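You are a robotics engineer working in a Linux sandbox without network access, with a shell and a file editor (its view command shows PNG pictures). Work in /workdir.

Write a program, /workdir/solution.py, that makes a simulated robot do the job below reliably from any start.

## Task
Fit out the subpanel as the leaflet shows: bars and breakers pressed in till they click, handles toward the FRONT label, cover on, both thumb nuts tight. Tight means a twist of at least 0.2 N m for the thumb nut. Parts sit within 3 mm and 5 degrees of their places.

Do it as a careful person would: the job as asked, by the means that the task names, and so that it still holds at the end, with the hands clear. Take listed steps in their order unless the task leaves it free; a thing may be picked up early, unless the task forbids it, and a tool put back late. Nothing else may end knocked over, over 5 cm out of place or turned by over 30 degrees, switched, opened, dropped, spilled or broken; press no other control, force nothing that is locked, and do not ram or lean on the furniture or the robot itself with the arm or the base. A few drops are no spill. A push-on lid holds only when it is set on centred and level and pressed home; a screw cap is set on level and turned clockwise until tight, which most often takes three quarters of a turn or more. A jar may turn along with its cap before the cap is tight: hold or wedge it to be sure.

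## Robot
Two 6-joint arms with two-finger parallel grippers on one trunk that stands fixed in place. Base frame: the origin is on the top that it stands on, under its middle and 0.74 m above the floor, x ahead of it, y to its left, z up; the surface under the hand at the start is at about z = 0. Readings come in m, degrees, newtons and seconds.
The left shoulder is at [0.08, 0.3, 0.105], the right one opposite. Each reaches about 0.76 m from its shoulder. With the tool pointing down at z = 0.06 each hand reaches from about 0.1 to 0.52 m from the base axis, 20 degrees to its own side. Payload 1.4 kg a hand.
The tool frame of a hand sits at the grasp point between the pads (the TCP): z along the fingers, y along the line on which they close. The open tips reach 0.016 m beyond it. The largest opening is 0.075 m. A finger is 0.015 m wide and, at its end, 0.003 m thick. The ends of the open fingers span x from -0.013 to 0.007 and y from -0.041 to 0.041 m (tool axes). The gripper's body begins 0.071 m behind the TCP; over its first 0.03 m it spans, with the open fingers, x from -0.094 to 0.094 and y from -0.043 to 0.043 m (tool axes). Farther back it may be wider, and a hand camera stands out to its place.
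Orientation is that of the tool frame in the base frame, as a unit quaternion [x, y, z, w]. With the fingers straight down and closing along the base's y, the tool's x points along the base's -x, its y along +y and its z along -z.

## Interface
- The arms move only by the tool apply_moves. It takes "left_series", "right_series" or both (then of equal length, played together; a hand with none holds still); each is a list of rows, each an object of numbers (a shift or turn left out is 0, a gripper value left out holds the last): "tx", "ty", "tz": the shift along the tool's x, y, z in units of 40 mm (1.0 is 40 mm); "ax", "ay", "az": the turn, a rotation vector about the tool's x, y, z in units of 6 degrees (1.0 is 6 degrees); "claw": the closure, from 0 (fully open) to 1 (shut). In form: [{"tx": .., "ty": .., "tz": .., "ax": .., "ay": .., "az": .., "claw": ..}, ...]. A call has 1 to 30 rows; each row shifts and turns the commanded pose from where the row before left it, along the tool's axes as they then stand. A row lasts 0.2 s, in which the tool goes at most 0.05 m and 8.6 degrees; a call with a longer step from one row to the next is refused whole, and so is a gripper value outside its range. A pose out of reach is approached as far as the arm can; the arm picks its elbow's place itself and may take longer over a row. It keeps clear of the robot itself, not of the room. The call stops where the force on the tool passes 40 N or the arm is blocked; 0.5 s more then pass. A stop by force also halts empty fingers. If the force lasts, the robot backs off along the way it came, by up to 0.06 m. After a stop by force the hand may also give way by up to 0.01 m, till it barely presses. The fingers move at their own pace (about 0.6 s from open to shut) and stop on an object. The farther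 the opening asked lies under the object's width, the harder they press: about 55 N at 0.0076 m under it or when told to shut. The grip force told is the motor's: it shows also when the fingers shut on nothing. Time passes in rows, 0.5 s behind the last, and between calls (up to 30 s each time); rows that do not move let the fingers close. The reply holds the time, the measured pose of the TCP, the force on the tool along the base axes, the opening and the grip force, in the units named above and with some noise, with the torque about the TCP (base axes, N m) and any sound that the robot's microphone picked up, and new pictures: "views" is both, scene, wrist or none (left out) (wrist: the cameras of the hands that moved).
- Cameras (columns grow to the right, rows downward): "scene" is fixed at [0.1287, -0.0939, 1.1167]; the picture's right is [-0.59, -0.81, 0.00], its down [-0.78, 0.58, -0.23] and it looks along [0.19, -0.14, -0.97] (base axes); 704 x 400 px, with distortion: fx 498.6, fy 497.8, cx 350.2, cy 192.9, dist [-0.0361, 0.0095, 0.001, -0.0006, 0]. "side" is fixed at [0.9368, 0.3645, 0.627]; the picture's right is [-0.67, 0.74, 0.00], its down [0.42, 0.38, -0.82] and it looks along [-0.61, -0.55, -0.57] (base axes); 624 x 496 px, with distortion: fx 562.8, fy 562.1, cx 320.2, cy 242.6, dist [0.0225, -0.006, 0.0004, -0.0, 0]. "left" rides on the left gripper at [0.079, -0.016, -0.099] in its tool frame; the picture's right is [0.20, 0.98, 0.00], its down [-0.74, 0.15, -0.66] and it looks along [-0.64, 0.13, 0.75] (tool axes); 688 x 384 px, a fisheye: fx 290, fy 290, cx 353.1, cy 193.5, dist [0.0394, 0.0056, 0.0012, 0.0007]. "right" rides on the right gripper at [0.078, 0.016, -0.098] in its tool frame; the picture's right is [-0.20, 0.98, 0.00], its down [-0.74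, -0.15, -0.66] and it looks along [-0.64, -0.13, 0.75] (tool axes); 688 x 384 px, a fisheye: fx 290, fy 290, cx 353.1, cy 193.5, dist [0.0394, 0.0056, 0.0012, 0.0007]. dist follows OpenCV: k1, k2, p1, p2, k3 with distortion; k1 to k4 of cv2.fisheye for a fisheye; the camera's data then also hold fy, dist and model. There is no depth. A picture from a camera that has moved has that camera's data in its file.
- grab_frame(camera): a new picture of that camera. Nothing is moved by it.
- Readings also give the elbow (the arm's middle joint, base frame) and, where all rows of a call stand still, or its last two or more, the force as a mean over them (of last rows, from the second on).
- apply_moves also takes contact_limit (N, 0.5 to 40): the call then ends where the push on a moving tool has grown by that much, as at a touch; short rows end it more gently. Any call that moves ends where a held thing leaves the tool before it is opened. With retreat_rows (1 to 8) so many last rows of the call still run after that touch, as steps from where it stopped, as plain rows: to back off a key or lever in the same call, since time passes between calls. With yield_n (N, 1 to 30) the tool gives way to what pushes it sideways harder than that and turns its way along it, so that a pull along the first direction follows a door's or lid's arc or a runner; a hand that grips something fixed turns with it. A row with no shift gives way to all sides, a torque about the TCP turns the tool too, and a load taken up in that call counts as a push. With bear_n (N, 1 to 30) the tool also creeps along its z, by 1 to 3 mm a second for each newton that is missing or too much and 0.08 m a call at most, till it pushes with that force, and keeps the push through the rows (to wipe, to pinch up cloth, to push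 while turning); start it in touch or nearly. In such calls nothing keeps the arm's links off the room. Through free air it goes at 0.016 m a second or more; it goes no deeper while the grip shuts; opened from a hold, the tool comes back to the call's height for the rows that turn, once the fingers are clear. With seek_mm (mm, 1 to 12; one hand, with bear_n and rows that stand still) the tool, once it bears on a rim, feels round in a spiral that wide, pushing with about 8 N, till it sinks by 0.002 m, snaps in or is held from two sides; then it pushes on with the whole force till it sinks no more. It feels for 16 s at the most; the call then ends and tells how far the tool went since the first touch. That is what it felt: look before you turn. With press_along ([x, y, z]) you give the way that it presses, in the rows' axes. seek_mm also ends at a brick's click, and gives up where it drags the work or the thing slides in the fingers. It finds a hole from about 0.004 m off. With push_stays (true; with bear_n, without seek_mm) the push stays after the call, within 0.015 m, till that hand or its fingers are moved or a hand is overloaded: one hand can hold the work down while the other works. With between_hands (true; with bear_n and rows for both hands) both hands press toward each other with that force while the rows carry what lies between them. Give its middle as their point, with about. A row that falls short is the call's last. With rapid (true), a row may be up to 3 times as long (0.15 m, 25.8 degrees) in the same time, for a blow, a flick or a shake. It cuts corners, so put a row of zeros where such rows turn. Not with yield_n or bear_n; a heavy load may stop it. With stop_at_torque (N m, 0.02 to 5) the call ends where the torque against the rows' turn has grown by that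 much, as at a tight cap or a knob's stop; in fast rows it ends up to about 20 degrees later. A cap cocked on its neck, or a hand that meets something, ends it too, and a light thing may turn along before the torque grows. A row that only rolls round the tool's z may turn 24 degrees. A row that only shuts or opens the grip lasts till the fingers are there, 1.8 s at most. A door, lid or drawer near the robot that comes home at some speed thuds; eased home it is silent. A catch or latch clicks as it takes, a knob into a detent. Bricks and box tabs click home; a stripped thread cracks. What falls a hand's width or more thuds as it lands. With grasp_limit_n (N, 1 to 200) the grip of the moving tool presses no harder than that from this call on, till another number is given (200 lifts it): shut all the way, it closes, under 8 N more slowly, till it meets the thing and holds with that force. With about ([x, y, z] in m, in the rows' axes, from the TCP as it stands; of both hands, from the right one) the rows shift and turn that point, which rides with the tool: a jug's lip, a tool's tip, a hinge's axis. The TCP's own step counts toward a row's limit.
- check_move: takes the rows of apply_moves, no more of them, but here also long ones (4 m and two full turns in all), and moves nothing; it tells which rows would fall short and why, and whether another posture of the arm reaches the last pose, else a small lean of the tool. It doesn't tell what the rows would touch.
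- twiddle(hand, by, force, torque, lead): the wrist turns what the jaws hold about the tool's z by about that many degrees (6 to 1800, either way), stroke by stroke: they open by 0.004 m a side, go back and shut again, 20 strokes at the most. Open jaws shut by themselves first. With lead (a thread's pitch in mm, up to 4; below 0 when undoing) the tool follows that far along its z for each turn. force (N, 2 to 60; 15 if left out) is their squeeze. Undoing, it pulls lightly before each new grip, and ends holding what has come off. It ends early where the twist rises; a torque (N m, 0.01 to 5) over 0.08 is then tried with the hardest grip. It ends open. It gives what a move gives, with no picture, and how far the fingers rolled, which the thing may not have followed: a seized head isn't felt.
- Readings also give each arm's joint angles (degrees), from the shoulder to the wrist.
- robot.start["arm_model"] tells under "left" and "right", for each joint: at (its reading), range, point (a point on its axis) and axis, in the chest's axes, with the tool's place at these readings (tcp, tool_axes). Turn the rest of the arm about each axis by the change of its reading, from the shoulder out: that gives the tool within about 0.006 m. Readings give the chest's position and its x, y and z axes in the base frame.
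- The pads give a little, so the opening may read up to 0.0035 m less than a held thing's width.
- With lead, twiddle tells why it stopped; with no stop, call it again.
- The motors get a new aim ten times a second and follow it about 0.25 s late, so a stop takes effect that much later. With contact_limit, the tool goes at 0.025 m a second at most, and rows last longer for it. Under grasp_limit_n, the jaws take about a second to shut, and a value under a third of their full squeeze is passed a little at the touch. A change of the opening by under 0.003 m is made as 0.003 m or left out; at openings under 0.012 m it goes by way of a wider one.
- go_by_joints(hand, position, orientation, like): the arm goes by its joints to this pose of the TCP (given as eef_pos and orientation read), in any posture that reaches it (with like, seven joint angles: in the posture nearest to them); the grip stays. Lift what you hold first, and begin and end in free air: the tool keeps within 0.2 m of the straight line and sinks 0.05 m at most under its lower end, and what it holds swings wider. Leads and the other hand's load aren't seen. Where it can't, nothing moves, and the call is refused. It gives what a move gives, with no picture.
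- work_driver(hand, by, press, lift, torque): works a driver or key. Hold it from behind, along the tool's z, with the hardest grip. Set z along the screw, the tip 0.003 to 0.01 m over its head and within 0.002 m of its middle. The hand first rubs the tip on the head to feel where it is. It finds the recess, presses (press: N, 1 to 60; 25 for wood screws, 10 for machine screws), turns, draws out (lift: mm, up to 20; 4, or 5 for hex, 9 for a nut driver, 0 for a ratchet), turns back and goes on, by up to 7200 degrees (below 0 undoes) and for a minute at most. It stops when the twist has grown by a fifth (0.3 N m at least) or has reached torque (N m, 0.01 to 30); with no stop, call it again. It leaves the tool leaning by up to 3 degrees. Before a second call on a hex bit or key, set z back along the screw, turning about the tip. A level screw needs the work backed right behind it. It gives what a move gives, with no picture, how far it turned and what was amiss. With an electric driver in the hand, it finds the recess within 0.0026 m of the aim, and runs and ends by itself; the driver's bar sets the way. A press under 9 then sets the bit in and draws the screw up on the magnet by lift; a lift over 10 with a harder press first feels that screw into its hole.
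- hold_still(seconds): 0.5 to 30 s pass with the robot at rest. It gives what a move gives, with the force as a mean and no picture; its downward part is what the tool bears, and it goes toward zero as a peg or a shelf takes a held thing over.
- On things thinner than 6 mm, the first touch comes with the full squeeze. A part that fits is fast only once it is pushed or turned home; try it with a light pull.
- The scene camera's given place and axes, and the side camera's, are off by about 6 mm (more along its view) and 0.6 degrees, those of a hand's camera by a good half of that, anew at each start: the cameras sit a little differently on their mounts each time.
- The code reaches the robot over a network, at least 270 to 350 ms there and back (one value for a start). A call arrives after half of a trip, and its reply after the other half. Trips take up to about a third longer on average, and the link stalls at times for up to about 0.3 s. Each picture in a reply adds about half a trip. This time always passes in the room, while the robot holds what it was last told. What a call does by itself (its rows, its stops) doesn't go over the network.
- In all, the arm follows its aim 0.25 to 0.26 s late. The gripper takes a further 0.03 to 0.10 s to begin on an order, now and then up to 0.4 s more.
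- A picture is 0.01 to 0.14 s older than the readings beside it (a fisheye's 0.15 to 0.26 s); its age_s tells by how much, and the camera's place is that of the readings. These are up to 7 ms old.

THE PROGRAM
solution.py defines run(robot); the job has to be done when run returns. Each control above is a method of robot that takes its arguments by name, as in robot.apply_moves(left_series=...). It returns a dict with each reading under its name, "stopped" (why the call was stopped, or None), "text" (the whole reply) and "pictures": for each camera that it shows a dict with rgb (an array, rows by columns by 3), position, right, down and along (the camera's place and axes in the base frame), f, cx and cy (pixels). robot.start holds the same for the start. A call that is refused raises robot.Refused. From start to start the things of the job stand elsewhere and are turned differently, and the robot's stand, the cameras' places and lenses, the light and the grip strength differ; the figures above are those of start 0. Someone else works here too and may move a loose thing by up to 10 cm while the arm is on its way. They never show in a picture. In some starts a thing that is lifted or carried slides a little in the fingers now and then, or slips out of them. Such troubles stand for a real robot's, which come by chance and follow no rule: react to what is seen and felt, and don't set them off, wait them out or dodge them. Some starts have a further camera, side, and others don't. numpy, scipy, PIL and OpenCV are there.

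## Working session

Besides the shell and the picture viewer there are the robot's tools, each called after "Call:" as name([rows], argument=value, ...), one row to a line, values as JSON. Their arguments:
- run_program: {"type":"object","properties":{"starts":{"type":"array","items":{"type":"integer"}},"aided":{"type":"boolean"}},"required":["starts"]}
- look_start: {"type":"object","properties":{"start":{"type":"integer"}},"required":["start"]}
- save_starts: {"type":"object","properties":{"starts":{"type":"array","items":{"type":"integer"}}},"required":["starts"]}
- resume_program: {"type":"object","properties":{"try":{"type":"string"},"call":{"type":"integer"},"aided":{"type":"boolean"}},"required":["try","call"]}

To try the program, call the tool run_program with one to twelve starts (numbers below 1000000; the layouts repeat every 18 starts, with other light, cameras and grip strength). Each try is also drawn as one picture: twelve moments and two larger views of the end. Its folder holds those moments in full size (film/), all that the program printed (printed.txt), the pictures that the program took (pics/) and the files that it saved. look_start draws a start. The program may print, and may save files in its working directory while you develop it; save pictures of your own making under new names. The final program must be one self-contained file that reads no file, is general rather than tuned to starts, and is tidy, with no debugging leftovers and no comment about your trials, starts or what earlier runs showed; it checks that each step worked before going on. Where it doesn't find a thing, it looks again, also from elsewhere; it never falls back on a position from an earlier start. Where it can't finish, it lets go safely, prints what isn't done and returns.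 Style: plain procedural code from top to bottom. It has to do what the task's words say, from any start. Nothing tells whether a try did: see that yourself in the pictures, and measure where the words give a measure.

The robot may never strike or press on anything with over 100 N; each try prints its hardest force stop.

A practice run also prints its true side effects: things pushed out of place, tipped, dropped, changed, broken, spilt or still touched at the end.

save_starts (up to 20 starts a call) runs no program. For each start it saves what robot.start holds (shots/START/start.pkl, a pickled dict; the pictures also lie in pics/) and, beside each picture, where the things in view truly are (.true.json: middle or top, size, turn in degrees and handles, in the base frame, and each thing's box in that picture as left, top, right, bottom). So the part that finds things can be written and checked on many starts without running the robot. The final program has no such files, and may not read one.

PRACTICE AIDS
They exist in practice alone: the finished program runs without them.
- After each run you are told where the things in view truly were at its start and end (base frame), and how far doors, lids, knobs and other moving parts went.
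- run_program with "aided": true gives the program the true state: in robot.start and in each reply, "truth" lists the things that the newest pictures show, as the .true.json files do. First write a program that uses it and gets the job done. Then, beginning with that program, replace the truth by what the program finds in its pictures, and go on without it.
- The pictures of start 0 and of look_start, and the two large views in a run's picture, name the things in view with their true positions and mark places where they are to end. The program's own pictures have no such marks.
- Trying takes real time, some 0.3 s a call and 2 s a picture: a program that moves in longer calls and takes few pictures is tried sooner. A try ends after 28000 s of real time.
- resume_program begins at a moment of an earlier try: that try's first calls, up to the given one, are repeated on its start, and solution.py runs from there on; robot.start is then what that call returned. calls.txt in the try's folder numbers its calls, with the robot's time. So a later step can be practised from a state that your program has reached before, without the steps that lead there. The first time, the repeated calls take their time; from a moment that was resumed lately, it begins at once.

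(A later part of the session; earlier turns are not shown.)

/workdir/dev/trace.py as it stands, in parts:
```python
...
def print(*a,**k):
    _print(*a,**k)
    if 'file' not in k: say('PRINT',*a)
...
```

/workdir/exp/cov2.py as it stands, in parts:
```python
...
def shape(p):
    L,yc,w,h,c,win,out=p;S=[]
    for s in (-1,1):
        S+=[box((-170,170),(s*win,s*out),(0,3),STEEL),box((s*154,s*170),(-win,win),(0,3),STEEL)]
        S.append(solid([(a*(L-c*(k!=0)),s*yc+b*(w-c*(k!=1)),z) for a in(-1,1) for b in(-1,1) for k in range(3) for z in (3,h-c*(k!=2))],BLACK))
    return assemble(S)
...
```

Call:
run_program(starts=[105,93,90,79,80,81,82,83])

```text
start 105: the program ran to its end; ended at 2188 s after 830 calls; force stops 0; side effects: none; picture: runs/037_start105/film.png
truly, at the start (base frame, m): subpanel enclosure middle [0.207, -0.302, 0.033], turned -90.0 degrees; panel cover middle [0.395, -0.29, 0.01], turned -90.0 degrees; brass ground bar middle [0.364, -0.056, 0.008], turned -81.0 degrees; silver neutral bar middle [0.394, -0.544, 0.008], turned -74.0 degrees; green double breaker middle [0.299, -0.537, 0.033], turned -86.0 degrees; red twenty amp breaker middle [0.141, -0.082, 0.012], turned 82.0 degrees; red twenty amp breaker middle [0.177, -0.514, 0.033], turned -87.0 degrees; blue fifteen amp breaker middle [0.152, -0.019, 0.033], turned -93.0 degrees; yellow twenty five amp breaker middle [0.241, -0.077, 0.033], turned -101.0 degrees; blue fifteen amp breaker middle [0.198, -0.561, 0.033], turned -84.0 degrees; blue fifteen amp breaker middle [0.136, 0.074, 0.033], turned -89.0 degrees; red twenty amp breaker middle [0.264, -0.016, 0.033], turned -95.0 degrees; yellow twenty five amp breaker middle [0.077, -0.51, 0.033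], turned -69.0 degrees; red twenty amp breaker middle [0.336, 0.041, 0.033], turned -94.0 degrees; blue fifteen amp breaker middle [0.268, -0.633, 0.012], turned 178.0 degrees; thumb nut middle [0.441, -0.014, 0.008], turned 134.0 degrees
truly, at the end (base frame, m): subpanel enclosure middle [0.207, -0.302, 0.033], turned -90.0 degrees; panel cover middle [0.206, -0.302, 0.062], turned -90.0 degrees; brass ground bar middle [0.145, -0.272, 0.038], turned -89.0 degrees; silver neutral bar middle [0.269, -0.332, 0.038], turned 90.0 degrees; green double breaker middle [0.206, -0.175, 0.043], turned -90.0 degrees; red twenty amp breaker middle [0.207, -0.366, 0.043], turned -91.0 degrees; red twenty amp breaker middle [0.207, -0.416, 0.043], turned -90.0 degrees; blue fifteen amp breaker middle [0.207, -0.264, 0.043], turned -90.0 degrees; yellow twenty five amp breaker middle [0.207, -0.289, 0.043], turned -90.0 degrees; blue fifteen amp breaker middle [0.207, -0.442, 0.043], turned -90.0 degrees; blue fifteen amp breaker middle [0.207, -0.34, 0.043], turned -90.0 degrees; red twenty amp breaker middle [0.206, -0.213, 0.043], turned -90.0 degrees; yellow twenty five amp breaker middle [0.207, -0.391, 0.043], turned -90.0 degrees; red twenty amp breaker middle [0.207, -0.239, 0.043], turned -89.0 degrees; blue fifteen amp breaker middle [0.207, -0.315, 0.043], turned -90.0 degrees; thumb nut middle [0.271, -0.452, 0.063], turned 16.0 degrees
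Setback: the brass part is not seen where it should be
Setback: the brass part is not seen where it should be
Setback: a part has slipped out of the fingers
The subpanel is fitted out.

start 93: the program ran to its end; ended at 2129 s after 831 calls; force stops 0; side effects: none; picture: runs/037_start93/film.png
truly, at the start (base frame, m): subpanel enclosure middle [0.259, -0.042, 0.033], turned -96.0 degrees; panel cover middle [0.469, -0.029, 0.01], turned -89.0 degrees; brass ground bar middle [0.482, 0.245, 0.008], turned -94.0 degrees; silver neutral bar middle [0.546, -0.267, 0.005], turned 103.0 degrees; green double breaker middle [0.373, -0.283, 0.033], turned -93.0 degrees; red twenty amp breaker middle [0.232, 0.175, 0.033], turned -93.0 degrees; red twenty amp breaker middle [0.241, -0.26, 0.033], turned -100.0 degrees; blue fifteen amp breaker middle [0.265, 0.23, 0.033], turned -98.0 degrees; yellow twenty five amp breaker middle [0.39, 0.176, 0.033], turned -93.0 degrees; blue fifteen amp breaker middle [0.265, -0.305, 0.033], turned -90.0 degrees; blue fifteen amp breaker middle [0.273, 0.283, 0.033], turned -97.0 degrees; red twenty amp breaker middle [0.378, 0.229, 0.033], turned -85.0 degrees; yellow twenty five amp breaker middle [0.251, -0.37, 0.012], turned -1.0 degrees; red twenty amp breaker middle [0.408, 0.322, 0.033], turned -93.0 degrees; blue fifteen amp breaker middle [0.459, -0.389, 0.033], turned -104.0 degrees; thumb nut middle [0.546, 0.183, 0.008], turned -71.0 degrees
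truly, at the end (base frame, m): subpanel enclosure middle [0.259, -0.042, 0.033], turned -96.0 degrees; panel cover middle [0.258, -0.042, 0.062], turned -96.0 degrees; brass ground bar middle [0.2, -0.005, 0.038], turned 84.0 degrees; silver neutral bar middle [0.317, -0.078, 0.038], turned 84.0 degrees; green double breaker middle [0.272, 0.085, 0.043], turned -96.0 degrees; red twenty amp breaker middle [0.265, 0.021, 0.043], turned -96.0 degrees; red twenty amp breaker middle [0.246, -0.155, 0.043], turned -96.0 degrees; blue fifteen amp breaker middle [0.263, -0.004, 0.043], turned -96.0 degrees; yellow twenty five amp breaker middle [0.249, -0.13, 0.043], turned -97.0 degrees; blue fifteen amp breaker middle [0.254, -0.08, 0.043], turned -96.0 degrees; blue fifteen amp breaker middle [0.257, -0.054, 0.043], turned -97.0 degrees; red twenty amp breaker middle [0.252, -0.105, 0.043], turned -97.0 degrees; yellow twenty five amp breaker middle [0.26, -0.029, 0.043], turned -97.0 degrees; red twenty amp breaker middle [0.268, 0.047, 0.043], turned -96.0 degrees; blue fifteen amp breaker middle [0.244, -0.181, 0.043], turned -96.0 degrees; thumb nut middle [0.211, 0.114, 0.063], turned -129.0 degrees
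The subpanel is fitted out.

start 90: the program ran to its end; ended at 2369 s after 860 calls; force stops 0; side effects: none; picture: runs/037_start90/film.png
truly, at the start (base frame, m): subpanel enclosure middle [0.296, -0.202, 0.033], turned -91.0 degrees; panel cover middle [0.497, -0.205, 0.01], turned -91.0 degrees; brass ground bar middle [0.475, 0.025, 0.008], turned -100.0 degrees; silver neutral bar middle [0.452, -0.455, 0.008], turned -91.0 degrees; green double breaker middle [0.382, -0.442, 0.033], turned -79.0 degrees; red twenty amp breaker middle [0.292, 0.017, 0.012], turned -106.0 degrees; red twenty amp breaker middle [0.265, -0.4, 0.033], turned -90.0 degrees; blue fifteen amp breaker middle [0.162, 0.014, 0.033], turned -103.0 degrees; yellow twenty five amp breaker middle [0.398, 0.004, 0.033], turned -93.0 degrees; blue fifteen amp breaker middle [0.277, -0.454, 0.012], turned -112.0 degrees; blue fifteen amp breaker middle [0.283, 0.158, 0.012], turned 73.0 degrees; red twenty amp breaker middle [0.38, 0.052, 0.033], turned -90.0 degrees; yellow twenty five amp breaker middle [0.188, -0.499, 0.033], turned -102.0 degrees; red twenty amp breaker middle [0.435, 0.167, 0.012], turned 139.0 degrees; blue fifteen amp breaker middle [0.399, -0.538, 0.033], turned -76.0 degrees; thumb nut middle [0.543, 0.07, 0.008], turned -67.0 degrees
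truly, at the end (base frame, m): subpanel enclosure middle [0.296, -0.202, 0.033], turned -91.0 degrees; panel cover middle [0.297, -0.203, 0.062], turned -91.0 degrees; brass ground bar middle [0.235, -0.171, 0.038], turned 88.0 degrees; silver neutral bar middle [0.357, -0.234, 0.038], turned -91.0 degrees; green double breaker middle [0.3, -0.075, 0.043], turned -92.0 degrees; red twenty amp breaker middle [0.298, -0.139, 0.043], turned -92.0 degrees; red twenty amp breaker middle [0.295, -0.266, 0.043], turned -92.0 degrees; blue fifteen amp breaker middle [0.296, -0.215, 0.043], turned -92.0 degrees; yellow twenty five amp breaker middle [0.294, -0.291, 0.043], turned -93.0 degrees; blue fifteen amp breaker middle [0.297, -0.164, 0.043], turned -92.0 degrees; blue fifteen amp breaker middle [0.293, -0.342, 0.043], turned -91.0 degrees; red twenty amp breaker middle [0.293, -0.317, 0.043], turned -92.0 degrees; yellow twenty five amp breaker middle [0.297, -0.19, 0.043], turned -91.0 degrees; red twenty amp breaker middle [0.299, -0.113, 0.043], turned -92.0 degrees; blue fifteen amp breaker middle [0.295, -0.24, 0.043], turned -91.0 degrees; thumb nut middle [0.236, -0.051, 0.063], turned 38.0 degrees
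Setback: the arm did not get to where it was sent
The subpanel is fitted out.

start 79: the program ran to its end; ended at 2257 s after 860 calls; force stops 0; side effects: none; picture: runs/037_start79/film.png
truly, at the start (base frame, m): subpanel enclosure middle [0.264, -0.193, 0.033], turned -94.0 degrees; panel cover middle [0.483, -0.202, 0.01], turned -90.0 degrees; brass ground bar middle [0.469, 0.075, 0.005], turned -76.0 degrees; silver neutral bar middle [0.454, -0.433, 0.008], turned -103.0 degrees; green double breaker middle [0.373, -0.434, 0.033], turned -88.0 degrees; red twenty amp breaker middle [0.239, 0.012, 0.033], turned -96.0 degrees; red twenty amp breaker middle [0.261, -0.41, 0.033], turned -98.0 degrees; blue fifteen amp breaker middle [0.278, 0.073, 0.033], turned -107.0 degrees; yellow twenty five amp breaker middle [0.35, 0.015, 0.033], turned -86.0 degrees; blue fifteen amp breaker middle [0.265, -0.455, 0.033], turned -90.0 degrees; blue fifteen amp breaker middle [0.268, 0.154, 0.033], turned -122.0 degrees; red twenty amp breaker middle [0.38, 0.075, 0.033], turned -90.0 degrees; yellow twenty five amp breaker middle [0.223, -0.523, 0.012], turned 86.0 degrees; red twenty amp breaker middle [0.383, 0.144, 0.033], turned -73.0 degrees; blue fifteen amp breaker middle [0.413, -0.526, 0.012], turned -169.0 degrees; thumb nut middle [0.542, 0.015, 0.008], turned -93.0 degrees
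truly, at the end (base frame, m): subpanel enclosure middle [0.264, -0.193, 0.033], turned -94.0 degrees; panel cover middle [0.264, -0.194, 0.062], turned -94.0 degrees; brass ground bar middle [0.204, -0.158, 0.038], turned 86.0 degrees; silver neutral bar middle [0.324, -0.227, 0.038], turned -94.0 degrees; green double breaker middle [0.273, -0.066, 0.043], turned -94.0 degrees; red twenty amp breaker middle [0.269, -0.129, 0.043], turned -95.0 degrees; red twenty amp breaker middle [0.27, -0.104, 0.043], turned -94.0 degrees; blue fifteen amp breaker middle [0.267, -0.155, 0.043], turned -94.0 degrees; yellow twenty five amp breaker middle [0.265, -0.18, 0.043], turned -94.0 degrees; blue fifteen amp breaker middle [0.263, -0.205, 0.043], turned -93.0 degrees; blue fifteen amp breaker middle [0.261, -0.231, 0.043], turned -94.0 degrees; red twenty amp breaker middle [0.26, -0.256, 0.043], turned -95.0 degrees; yellow twenty five amp breaker middle [0.258, -0.281, 0.043], turned -94.0 degrees; red twenty amp breaker middle [0.256, -0.307, 0.043], turned -95.0 degrees; blue fifteen amp breaker middle [0.254, -0.332, 0.043], turned -93.0 degrees; thumb nut middle [0.211, -0.038, 0.063], turned 59.0 degrees
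Setback: a pose is out of reach
The subpanel is fitted out.

start 80: the program ran to its end; ended at 1858 s after 733 calls; force stops 0; side effects: none; picture: runs/037_start80/film.png
truly, at the start (base frame, m): subpanel enclosure middle [0.299, -0.292, 0.033], turned -93.0 degrees; panel cover middle [0.495, -0.29, 0.01], turned -90.0 degrees; brass ground bar middle [0.48, 0.018, 0.008], turned -65.0 degrees; silver neutral bar middle [0.474, -0.599, 0.008], turned -112.0 degrees; green double breaker middle [0.395, -0.544, 0.033], turned -84.0 degrees; red twenty amp breaker middle [0.143, -0.089, 0.033], turned -67.0 degrees; red twenty amp breaker middle [0.133, -0.45, 0.033], turned -66.0 degrees; blue fifteen amp breaker middle [0.236, -0.063, 0.012], turned -97.0 degrees; yellow twenty five amp breaker middle [0.392, -0.079, 0.033], turned -79.0 degrees; blue fifteen amp breaker middle [0.228, -0.522, 0.033], turned -99.0 degrees; blue fifteen amp breaker middle [0.262, 0.037, 0.033], turned -108.0 degrees; red twenty amp breaker middle [0.402, -0.019, 0.033], turned -83.0 degrees; yellow twenty five amp breaker middle [0.208, -0.602, 0.033], turned -70.0 degrees; red twenty amp breaker middle [0.395, 0.041, 0.033], turned -77.0 degrees; blue fifteen amp breaker middle [0.392, -0.635, 0.012], turned 16.0 degrees; thumb nut middle [0.537, -0.063, 0.008], turned -164.0 degrees
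truly, at the end (base frame, m): subpanel enclosure middle [0.299, -0.292, 0.033], turned -93.0 degrees; panel cover middle [0.3, -0.291, 0.062], turned -93.0 degrees; brass ground bar middle [0.239, -0.259, 0.038], turned -93.0 degrees; silver neutral bar middle [0.36, -0.324, 0.038], turned 87.0 degrees; green double breaker middle [0.305, -0.165, 0.043], turned -93.0 degrees; red twenty amp breaker middle [0.302, -0.228, 0.043], turned -93.0 degrees; red twenty amp breaker middle [0.296, -0.355, 0.043], turned -93.0 degrees; blue fifteen amp breaker middle [0.299, -0.304, 0.043], turned -93.0 degrees; yellow twenty five amp breaker middle [0.3, -0.279, 0.043], turned -93.0 degrees; blue fifteen amp breaker middle [0.297, -0.33, 0.043], turned -92.0 degrees; blue fifteen amp breaker middle [0.301, -0.253, 0.043], turned -93.0 degrees; red twenty amp breaker middle [0.304, -0.203, 0.043], turned -93.0 degrees; yellow twenty five amp breaker middle [0.295, -0.38, 0.043], turned -93.0 degrees; red twenty amp breaker middle [0.294, -0.406, 0.043], turned -94.0 degrees; blue fifteen amp breaker middle [0.293, -0.431, 0.043], turned -93.0 degrees; thumb nut middle [0.243, -0.139, 0.063], turned 97.0 degrees
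The subpanel is fitted out.

start 81: the program ran to its end; ended at 2197 s after 855 calls; force stops 0; side effects: fret low1 was pushed out of place; picture: runs/037_start81/film.png
truly, at the start (base frame, m): subpanel enclosure middle [0.21, -0.038, 0.033], turned -93.0 degrees; panel cover middle [0.437, -0.055, 0.01], turned -100.0 degrees; brass ground bar middle [0.477, 0.21, 0.008], turned -90.0 degrees; silver neutral bar middle [0.463, -0.305, 0.008], turned -84.0 degrees; green double breaker middle [0.392, -0.288, 0.033], turned -95.0 degrees; red twenty amp breaker middle [0.177, 0.169, 0.033], turned -90.0 degrees; red twenty amp breaker middle [0.253, -0.249, 0.033], turned -89.0 degrees; blue fifteen amp breaker middle [0.275, 0.178, 0.033], turned -93.0 degrees; yellow twenty five amp breaker middle [0.382, 0.176, 0.033], turned -89.0 degrees; blue fifteen amp breaker middle [0.263, -0.302, 0.033], turned -94.0 degrees; blue fifteen amp breaker middle [0.203, 0.289, 0.012], turned 107.0 degrees; red twenty amp breaker middle [0.353, 0.22, 0.033], turned -91.0 degrees; yellow twenty five amp breaker middle [0.29, -0.375, 0.012], turned 140.0 degrees; red twenty amp breaker middle [0.341, 0.309, 0.033], turned -121.0 degrees; blue fifteen amp breaker middle [0.403, -0.399, 0.033], turned -91.0 degrees; thumb nut middle [0.537, 0.244, 0.008], turned -118.0 degrees
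truly, at the end (base frame, m): subpanel enclosure middle [0.21, -0.038, 0.033], turned -93.0 degrees; panel cover middle [0.209, -0.039, 0.062], turned -93.0 degrees; brass ground bar middle [0.15, -0.005, 0.038], turned 87.0 degrees; silver neutral bar middle [0.27, -0.072, 0.038], turned 87.0 degrees; green double breaker middle [0.217, 0.089, 0.043], turned -93.0 degrees; red twenty amp breaker middle [0.203, -0.152, 0.043], turned -94.0 degrees; red twenty amp breaker middle [0.206, -0.101, 0.043], turned -93.0 degrees; blue fifteen amp breaker middle [0.212, 0.0, 0.043], turned -91.0 degrees; yellow twenty five amp breaker middle [0.21, -0.025, 0.043], turned -93.0 degrees; blue fifteen amp breaker middle [0.209, -0.051, 0.043], turned -94.0 degrees; blue fifteen amp breaker middle [0.202, -0.178, 0.043], turned -94.0 degrees; red twenty amp breaker middle [0.215, 0.051, 0.043], turned -91.0 degrees; yellow twenty five amp breaker middle [0.205, -0.127, 0.043], turned -94.0 degrees; red twenty amp breaker middle [0.213, 0.025, 0.043], turned -92.0 degrees; blue fifteen amp breaker middle [0.208, -0.076, 0.043], turned -93.0 degrees; thumb nut middle [0.155, 0.115, 0.063], turned -180.0 degrees
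The subpanel is fitted out.

start 82: the program ran to its end; ended at 2519 s after 930 calls; force stops 0; side effects: fret low5 tipped; fret low5 was pushed out of place; picture: runs/037_start82/film.png
truly, at the start (base frame, m): subpanel enclosure middle [0.295, -0.29, 0.033], turned -90.0 degrees; panel cover middle [0.487, -0.317, 0.01], turned -89.0 degrees; brass ground bar middle [0.471, -0.088, 0.008], turned -99.0 degrees; silver neutral bar middle [0.442, -0.559, 0.008], turned -97.0 degrees; green double breaker middle [0.365, -0.542, 0.033], turned -67.0 degrees; red twenty amp breaker middle [0.202, -0.071, 0.033], turned -91.0 degrees; red twenty amp breaker middle [0.251, -0.506, 0.033], turned -82.0 degrees; blue fifteen amp breaker middle [0.265, -0.025, 0.033], turned -90.0 degrees; yellow twenty five amp breaker middle [0.369, -0.081, 0.012], turned 91.0 degrees; blue fifteen amp breaker middle [0.153, -0.561, 0.033], turned -69.0 degrees; blue fifteen amp breaker middle [0.187, 0.095, 0.012], turned -55.0 degrees; red twenty amp breaker middle [0.388, -0.019, 0.033], turned -84.0 degrees; yellow twenty five amp breaker middle [0.198, -0.617, 0.033], turned -89.0 degrees; red twenty amp breaker middle [0.375, 0.066, 0.033], turned -84.0 degrees; blue fifteen amp breaker middle [0.332, -0.625, 0.033], turned -71.0 degrees; thumb nut middle [0.556, -0.092, 0.008], turned -113.0 degrees
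truly, at the end (base frame, m): subpanel enclosure middle [0.295, -0.29, 0.033], turned -90.0 degrees; panel cover middle [0.296, -0.29, 0.062], turned -90.0 degrees; brass ground bar middle [0.233, -0.26, 0.038], turned 90.0 degrees; silver neutral bar middle [0.357, -0.32, 0.038], turned -90.0 degrees; green double breaker middle [0.295, -0.163, 0.043], turned -90.0 degrees; red twenty amp breaker middle [0.295, -0.226, 0.043], turned -90.0 degrees; red twenty amp breaker middle [0.295, -0.353, 0.043], turned -90.0 degrees; blue fifteen amp breaker middle [0.295, -0.303, 0.043], turned -90.0 degrees; yellow twenty five amp breaker middle [0.295, -0.379, 0.043], turned -90.0 degrees; blue fifteen amp breaker middle [0.295, -0.328, 0.043], turned -90.0 degrees; blue fifteen amp breaker middle [0.295, -0.43, 0.043], turned -91.0 degrees; red twenty amp breaker middle [0.295, -0.201, 0.043], turned -90.0 degrees; yellow twenty five amp breaker middle [0.295, -0.277, 0.043], turned -90.0 degrees; red twenty amp breaker middle [0.295, -0.404, 0.043], turned -90.0 degrees; blue fifteen amp breaker middle [0.295, -0.252, 0.043], turned -89.0 degrees; thumb nut middle [0.359, -0.44, 0.063], turned -31.0 degrees
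Setback: a part has slipped out of the fingers
Setback: a part has slipped out of the fingers
Setback: a part has slipped out of the fingers
The subpanel is fitted out.

start 83: the program ran to its end; ended at 1977 s after 747 calls; force stops 0; side effects: none; picture: runs/037_start83/film.png
truly, at the start (base frame, m): subpanel enclosure middle [0.236, -0.282, 0.033], turned -89.0 degrees; panel cover middle [0.445, -0.29, 0.01], turned -90.0 degrees; brass ground bar middle [0.416, -0.047, 0.008], turned -97.0 degrees; silver neutral bar middle [0.393, -0.523, 0.008], turned -71.0 degrees; green double breaker middle [0.311, -0.546, 0.033], turned -90.0 degrees; red twenty amp breaker middle [0.216, -0.078, 0.033], turned -88.0 degrees; red twenty amp breaker middle [0.106, -0.508, 0.033], turned -81.0 degrees; blue fifteen amp breaker middle [0.109, -0.021, 0.033], turned -73.0 degrees; yellow twenty five amp breaker middle [0.339, -0.081, 0.033], turned -86.0 degrees; blue fifteen amp breaker middle [0.214, -0.541, 0.012], turned -88.0 degrees; blue fifteen amp breaker middle [0.229, 0.08, 0.012], turned 55.0 degrees; red twenty amp breaker middle [0.316, -0.023, 0.033], turned -109.0 degrees; yellow twenty five amp breaker middle [0.183, -0.617, 0.033], turned -90.0 degrees; red twenty amp breaker middle [0.39, 0.042, 0.033], turned -86.0 degrees; blue fifteen amp breaker middle [0.393, -0.632, 0.033], turned -81.0 degrees; thumb nut middle [0.469, -0.002, 0.008], turned -118.0 degrees
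truly, at the end (base frame, m): subpanel enclosure middle [0.236, -0.282, 0.033], turned -89.0 degrees; panel cover middle [0.236, -0.281, 0.062], turned -89.0 degrees; brass ground bar middle [0.173, -0.253, 0.038], turned -89.0 degrees; silver neutral bar middle [0.298, -0.311, 0.038], turned -89.0 degrees; green double breaker middle [0.233, -0.155, 0.043], turned -89.0 degrees; red twenty amp breaker middle [0.234, -0.193, 0.043], turned -90.0 degrees; red twenty amp breaker middle [0.238, -0.396, 0.043], turned -89.0 degrees; blue fifteen amp breaker middle [0.235, -0.244, 0.043], turned -89.0 degrees; yellow twenty five amp breaker middle [0.235, -0.269, 0.043], turned -90.0 degrees; blue fifteen amp breaker middle [0.236, -0.295, 0.043], turned -89.0 degrees; blue fifteen amp breaker middle [0.236, -0.32, 0.043], turned -87.0 degrees; red twenty amp breaker middle [0.234, -0.219, 0.043], turned -89.0 degrees; yellow twenty five amp breaker middle [0.237, -0.371, 0.043], turned -89.0 degrees; red twenty amp breaker middle [0.237, -0.346, 0.043], turned -88.0 degrees; blue fifteen amp breaker middle [0.238, -0.422, 0.043], turned -89.0 degrees; thumb nut middle [0.169, -0.133, 0.063], turned -143.0 degrees
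Setback: a part has slipped out of the fingers
The subpanel is fitted out.
```

```bash
cd /workdir && python dev/tv.py 037:81 | fold -w 200; python dev/tv.py 037:82 | fold -w 200; ls runs/037_start81/film | tr '\n' ' '
```

```text
037_start81 |0 SURVEY 63:real 324 |63 br0L >t0 |80 br0L >t0 |96 br0L >0 |125 si0R >1 |152 re0R >9 |177 bl0R >8 |204 bl0R >7 |231 re0L >3 |263 bl0L >5 |290 ye0L >6 |317 re0L >4 |344 re0R >t0 |364 re0R 
>11 |391 gr0R >t0 |407 gr0L >2 |437 ye2R >t2 |455 ye2R >t0 |473 ye0R >10 |496 bl2L/6 >t2 |516 bl2L >t0 |532 bl0R >12 |564 co0R >13 |590 nu0R >15 616:tighten |702 nu0L >14 727:tighten !855:The subpanel
 is fitted out. END real 2128 cpu 228 t 2196

037_start82 |0 SURVEY 63:real 358 |63 si0R >1 |88 br0R >0 LOST brass [ 442. -139.   78.] !99:a has slipped out of fingers |102 SURVEY 112:real 445 |112 br1R >t1 |130 br1R >t3 |147 br3R >t0 |165 br0R >
0 |192 bl0R >8 |216 re0R >9 |240 ye0R >6 |267 bl0R >7 |290 re0R >4 |314 gr0R >2 |341 bl0R >5 |365 re0R >3 |394 re0L >t0 |413 re0R >11 |446 ye2R >t2 |462 ye2L >t0 |483 ye0R >10 |510 bl2L >t2 |528 bl2L 
>t0 LOST blue [178.  86.  59.] !537:a has slipped out of fingers |540 SURVEY 550:real 1280 |550 bl0R >12 |578 co0R >13 LOST cover [ 442. -311.  115.] !587:a has slipped out of fingers |590 SURVEY 634:
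recover cover 6 score 0.72 up [-0.0 -0.3 1.0] [ 477. -321. 35.] 636:real 1481 |636 co0R/6 >13 |666 nu0R/6 >14 710:tighten |779 nu0R >t0 |799 nu0R >15 836:tighten !929:The subpanel is fitted out. END r
eal 2347 cpu 265 t 2518

00_0s.png 01_58s.png 02_132s.png 03_218s.png 04_330s.png 05_508s.png 06_779s.png 07_1016s.png 08_1261s.png 09_1474s.png 10_1828s.png 11_2197s.png 
```

View /workdir/runs/037_start81/film.png

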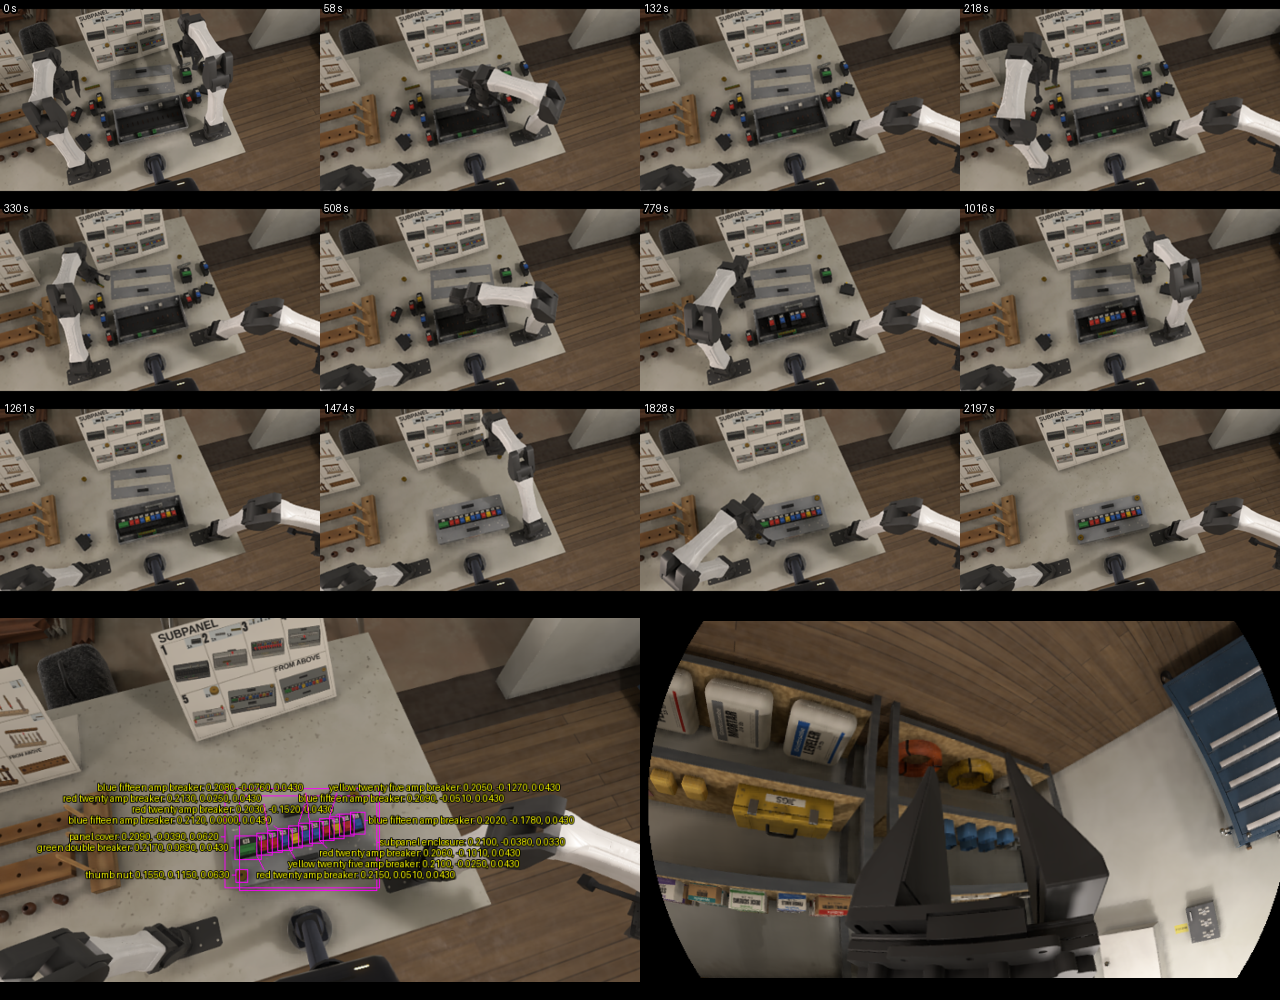

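```bash
cd /workdir && cat > dev/fm.py <<'EOF'
# film crops:  python dev/fm.py RUNDIR x0 y0 x1 y1 zoom
import glob,cv2,numpy as np,sys
d=sys.argv[1];x0,y0,x1,y1=map(int,sys.argv[2:6]);z=float(sys.argv[6])
ims=[]
for f in sorted(glob.glob(f'/workdir/runs/{d}/film/*.png')):
    im=cv2.imread(f);sh=im.shape;im=cv2.resize(im[y0:y1,x0:x1],None,fx=z,fy=z,interpolation=cv2.INTER_CUBIC);cv2.putText(im,f.split('/')[-1][:-4],(5,20),0,.6,(0,255,255),2);ims.append(im)
print(sh);cv2.imwrite('/workdir/v/m1.png',np.vstack([np.hstack(ims[i:i+4]) for i in range(0,12,4)]))
EOF
python dev/fm.py 037_start81 0 150 260 400 1.5
```

```text
(400, 640, 3)
```

View /workdir/v/m1.png

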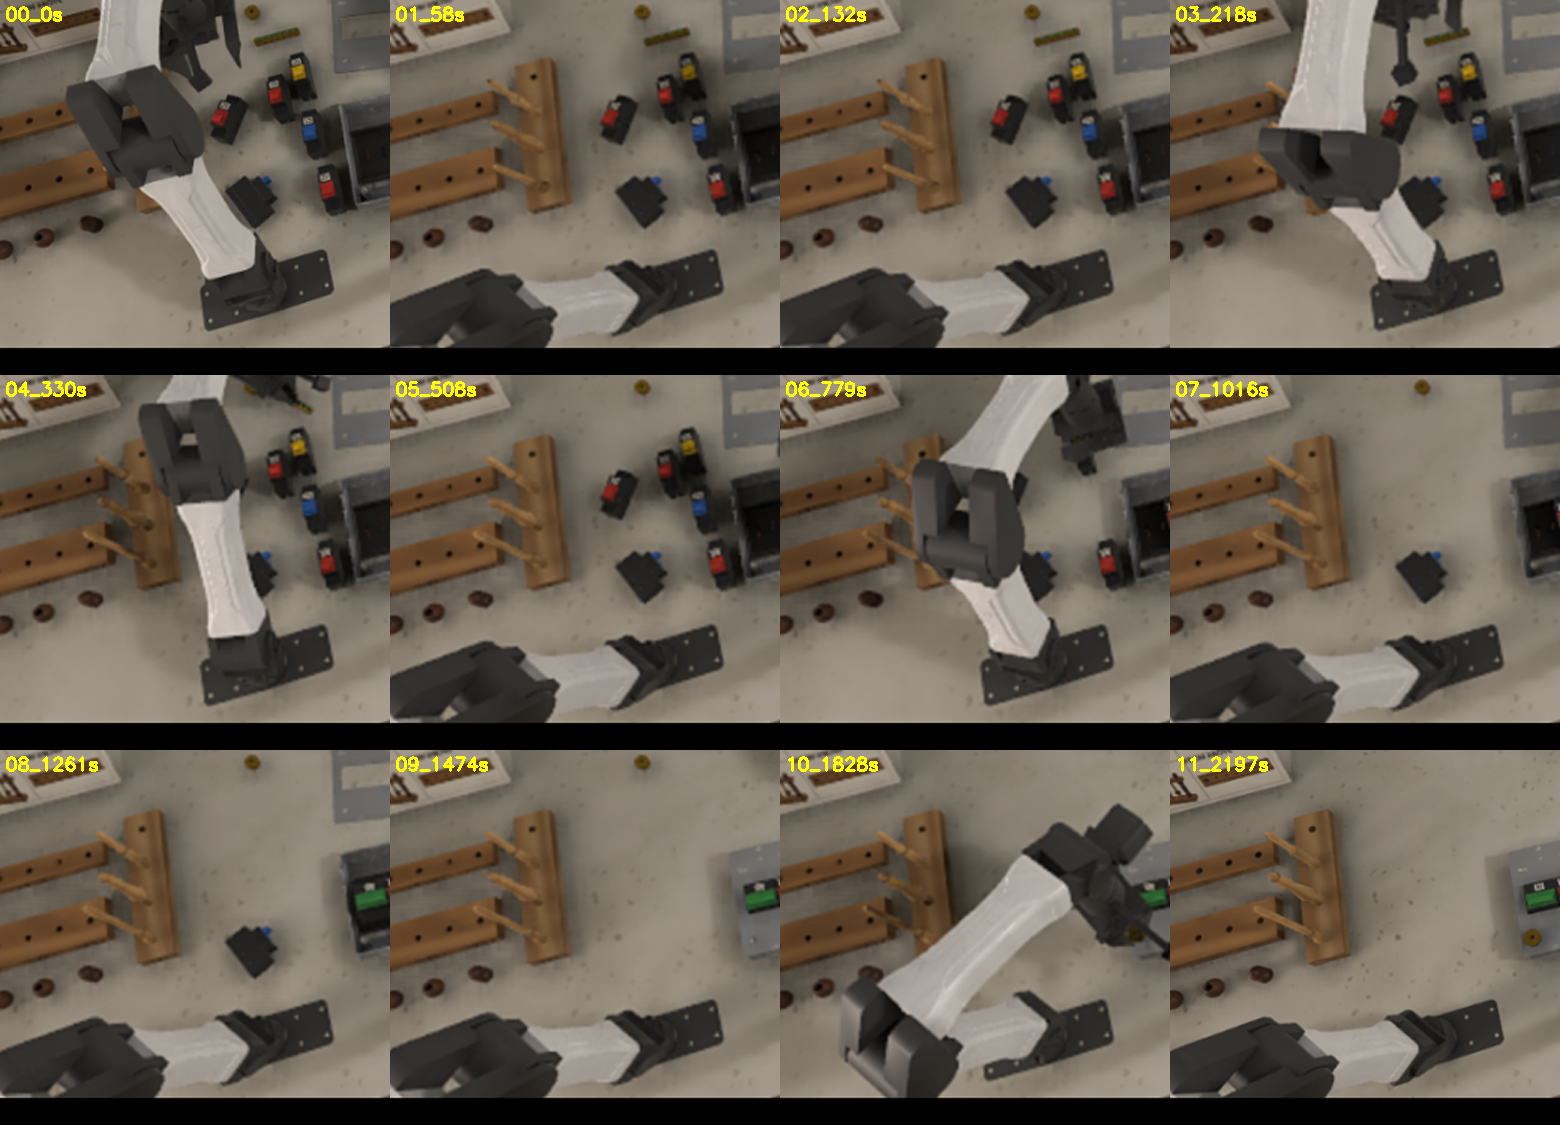

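```bash
cd /workdir && python - <<'EOF'
import glob,cv2,numpy as np
ims=[]
for d in ('037_start81','037_start82'):
    F=sorted(glob.glob(f'runs/{d}/film/*.png'))
    ims.append(np.hstack([cv2.resize(cv2.imread(f),None,fx=1.3,fy=1.3) for f in (F[2],F[-1])]))
    P=sorted(glob.glob(f'runs/{d}/pics/*.png'));print(d,len(P),[p.split('/')[-1] for p in P[:6]],[p.split('/')[-1] for p in P if 'scene' in p])
cv2.imwrite('v/m1.png',np.vstack(ims))
EOF
```

```text
037_start81 216 ['000_left.png', '000_right.png', '000_scene.png', '000_side.png', '007_scene.png', '011_left.png'] ['000_scene.png', '007_scene.png', '074_scene.png', '087_scene.png']
037_start82 245 ['000_left.png', '000_right.png', '000_scene.png', '000_side.png', '007_scene.png', '011_left.png'] ['000_scene.png', '007_scene.png', '070_scene.png', '090_scene.png', '138_scene.png', '145_scene.png', '601_scene.png', '607_scene.png', '651_scene.png', '696_scene.png']
```

View /workdir/v/m1.png

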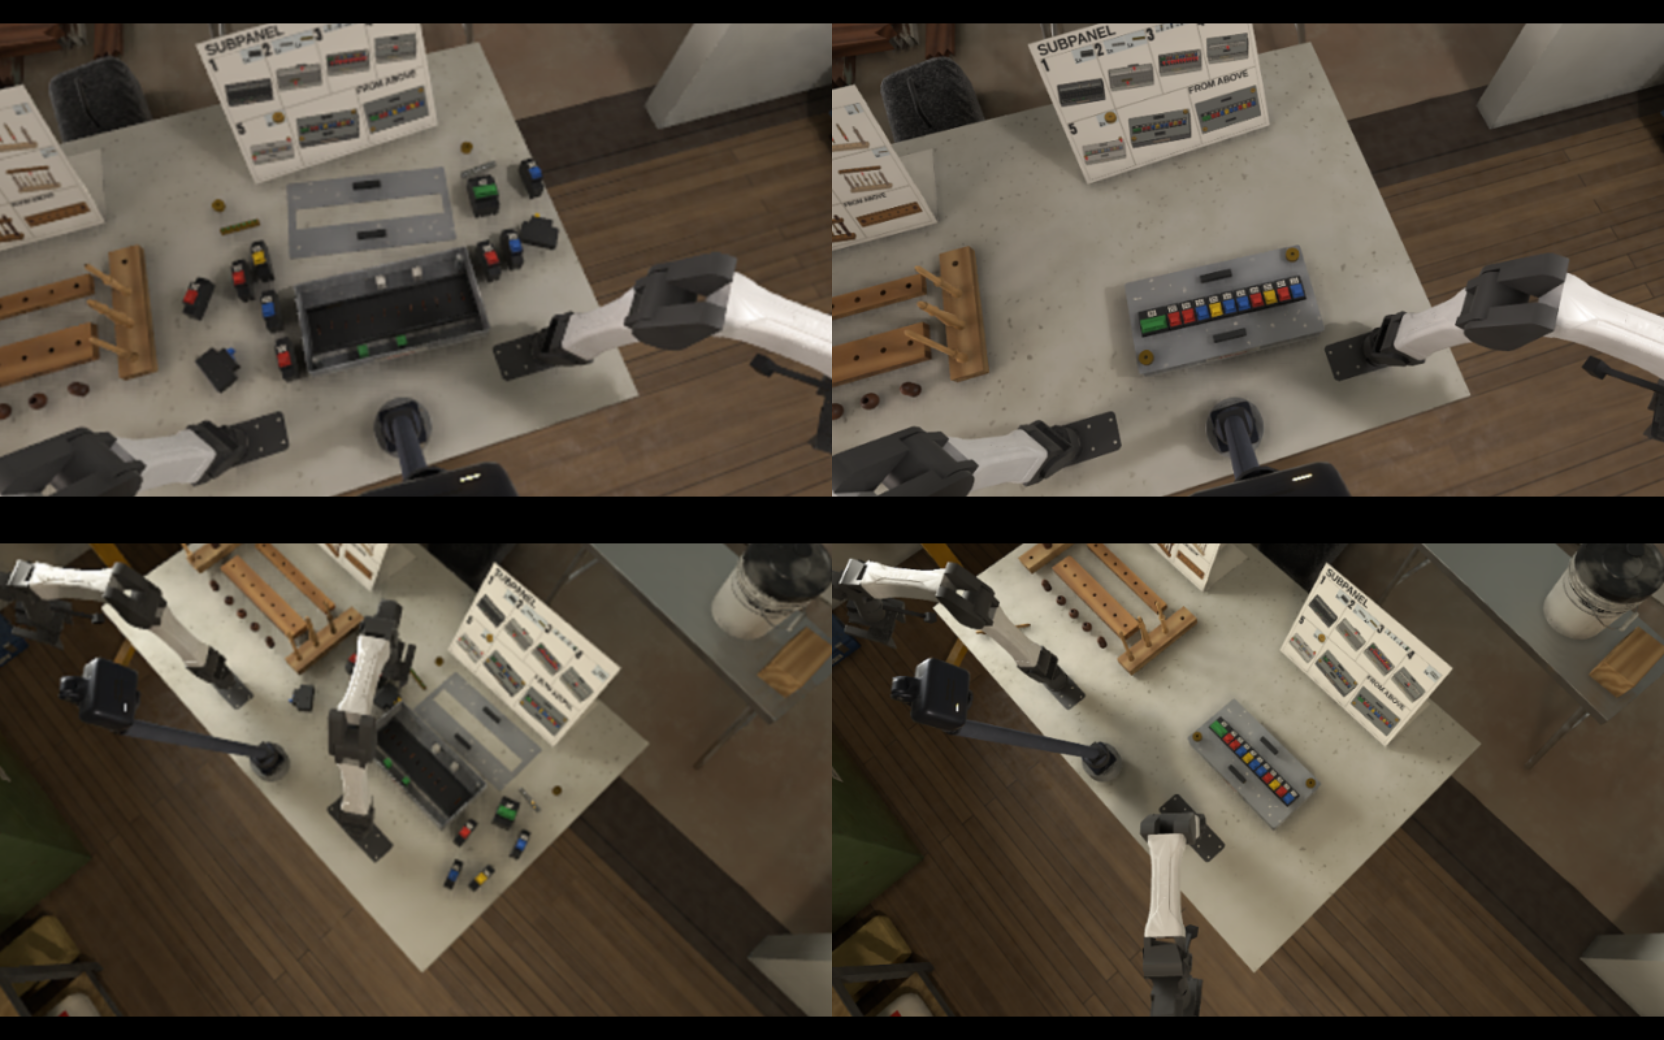

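```bash
cd /workdir && python - <<'EOF'
import glob,cv2,numpy as np
d='037_start82'
ims=[]
for n in ('000','007','070','090','138','145','601','607','651','696'):
    im=cv2.imread(f'runs/{d}/pics/{n}_scene.png');im=cv2.resize(im[0:200,60:340],None,fx=1.45,fy=1.45,interpolation=cv2.INTER_CUBIC);cv2.putText(im,n,(5,20),0,.6,(0,255,255),2);ims.append(im)
ims+=[0*ims[0]]*2
a=np.vstack([np.hstack(ims[i:i+4]) for i in range(0,12,4)])
s=np.hstack([cv2.imread(f'runs/{d}/pics/000_side.png') for d in ('037_start81','037_start82')])
W=max(a.shape[1],s.shape[1]);pad=lambda x:np.pad(x,((0,0),(0,W-x.shape[1]),(0,0)))
cv2.imwrite('v/m1.png',np.vstack([pad(a),pad(s)]))
EOF
```

```text
(no output)
```

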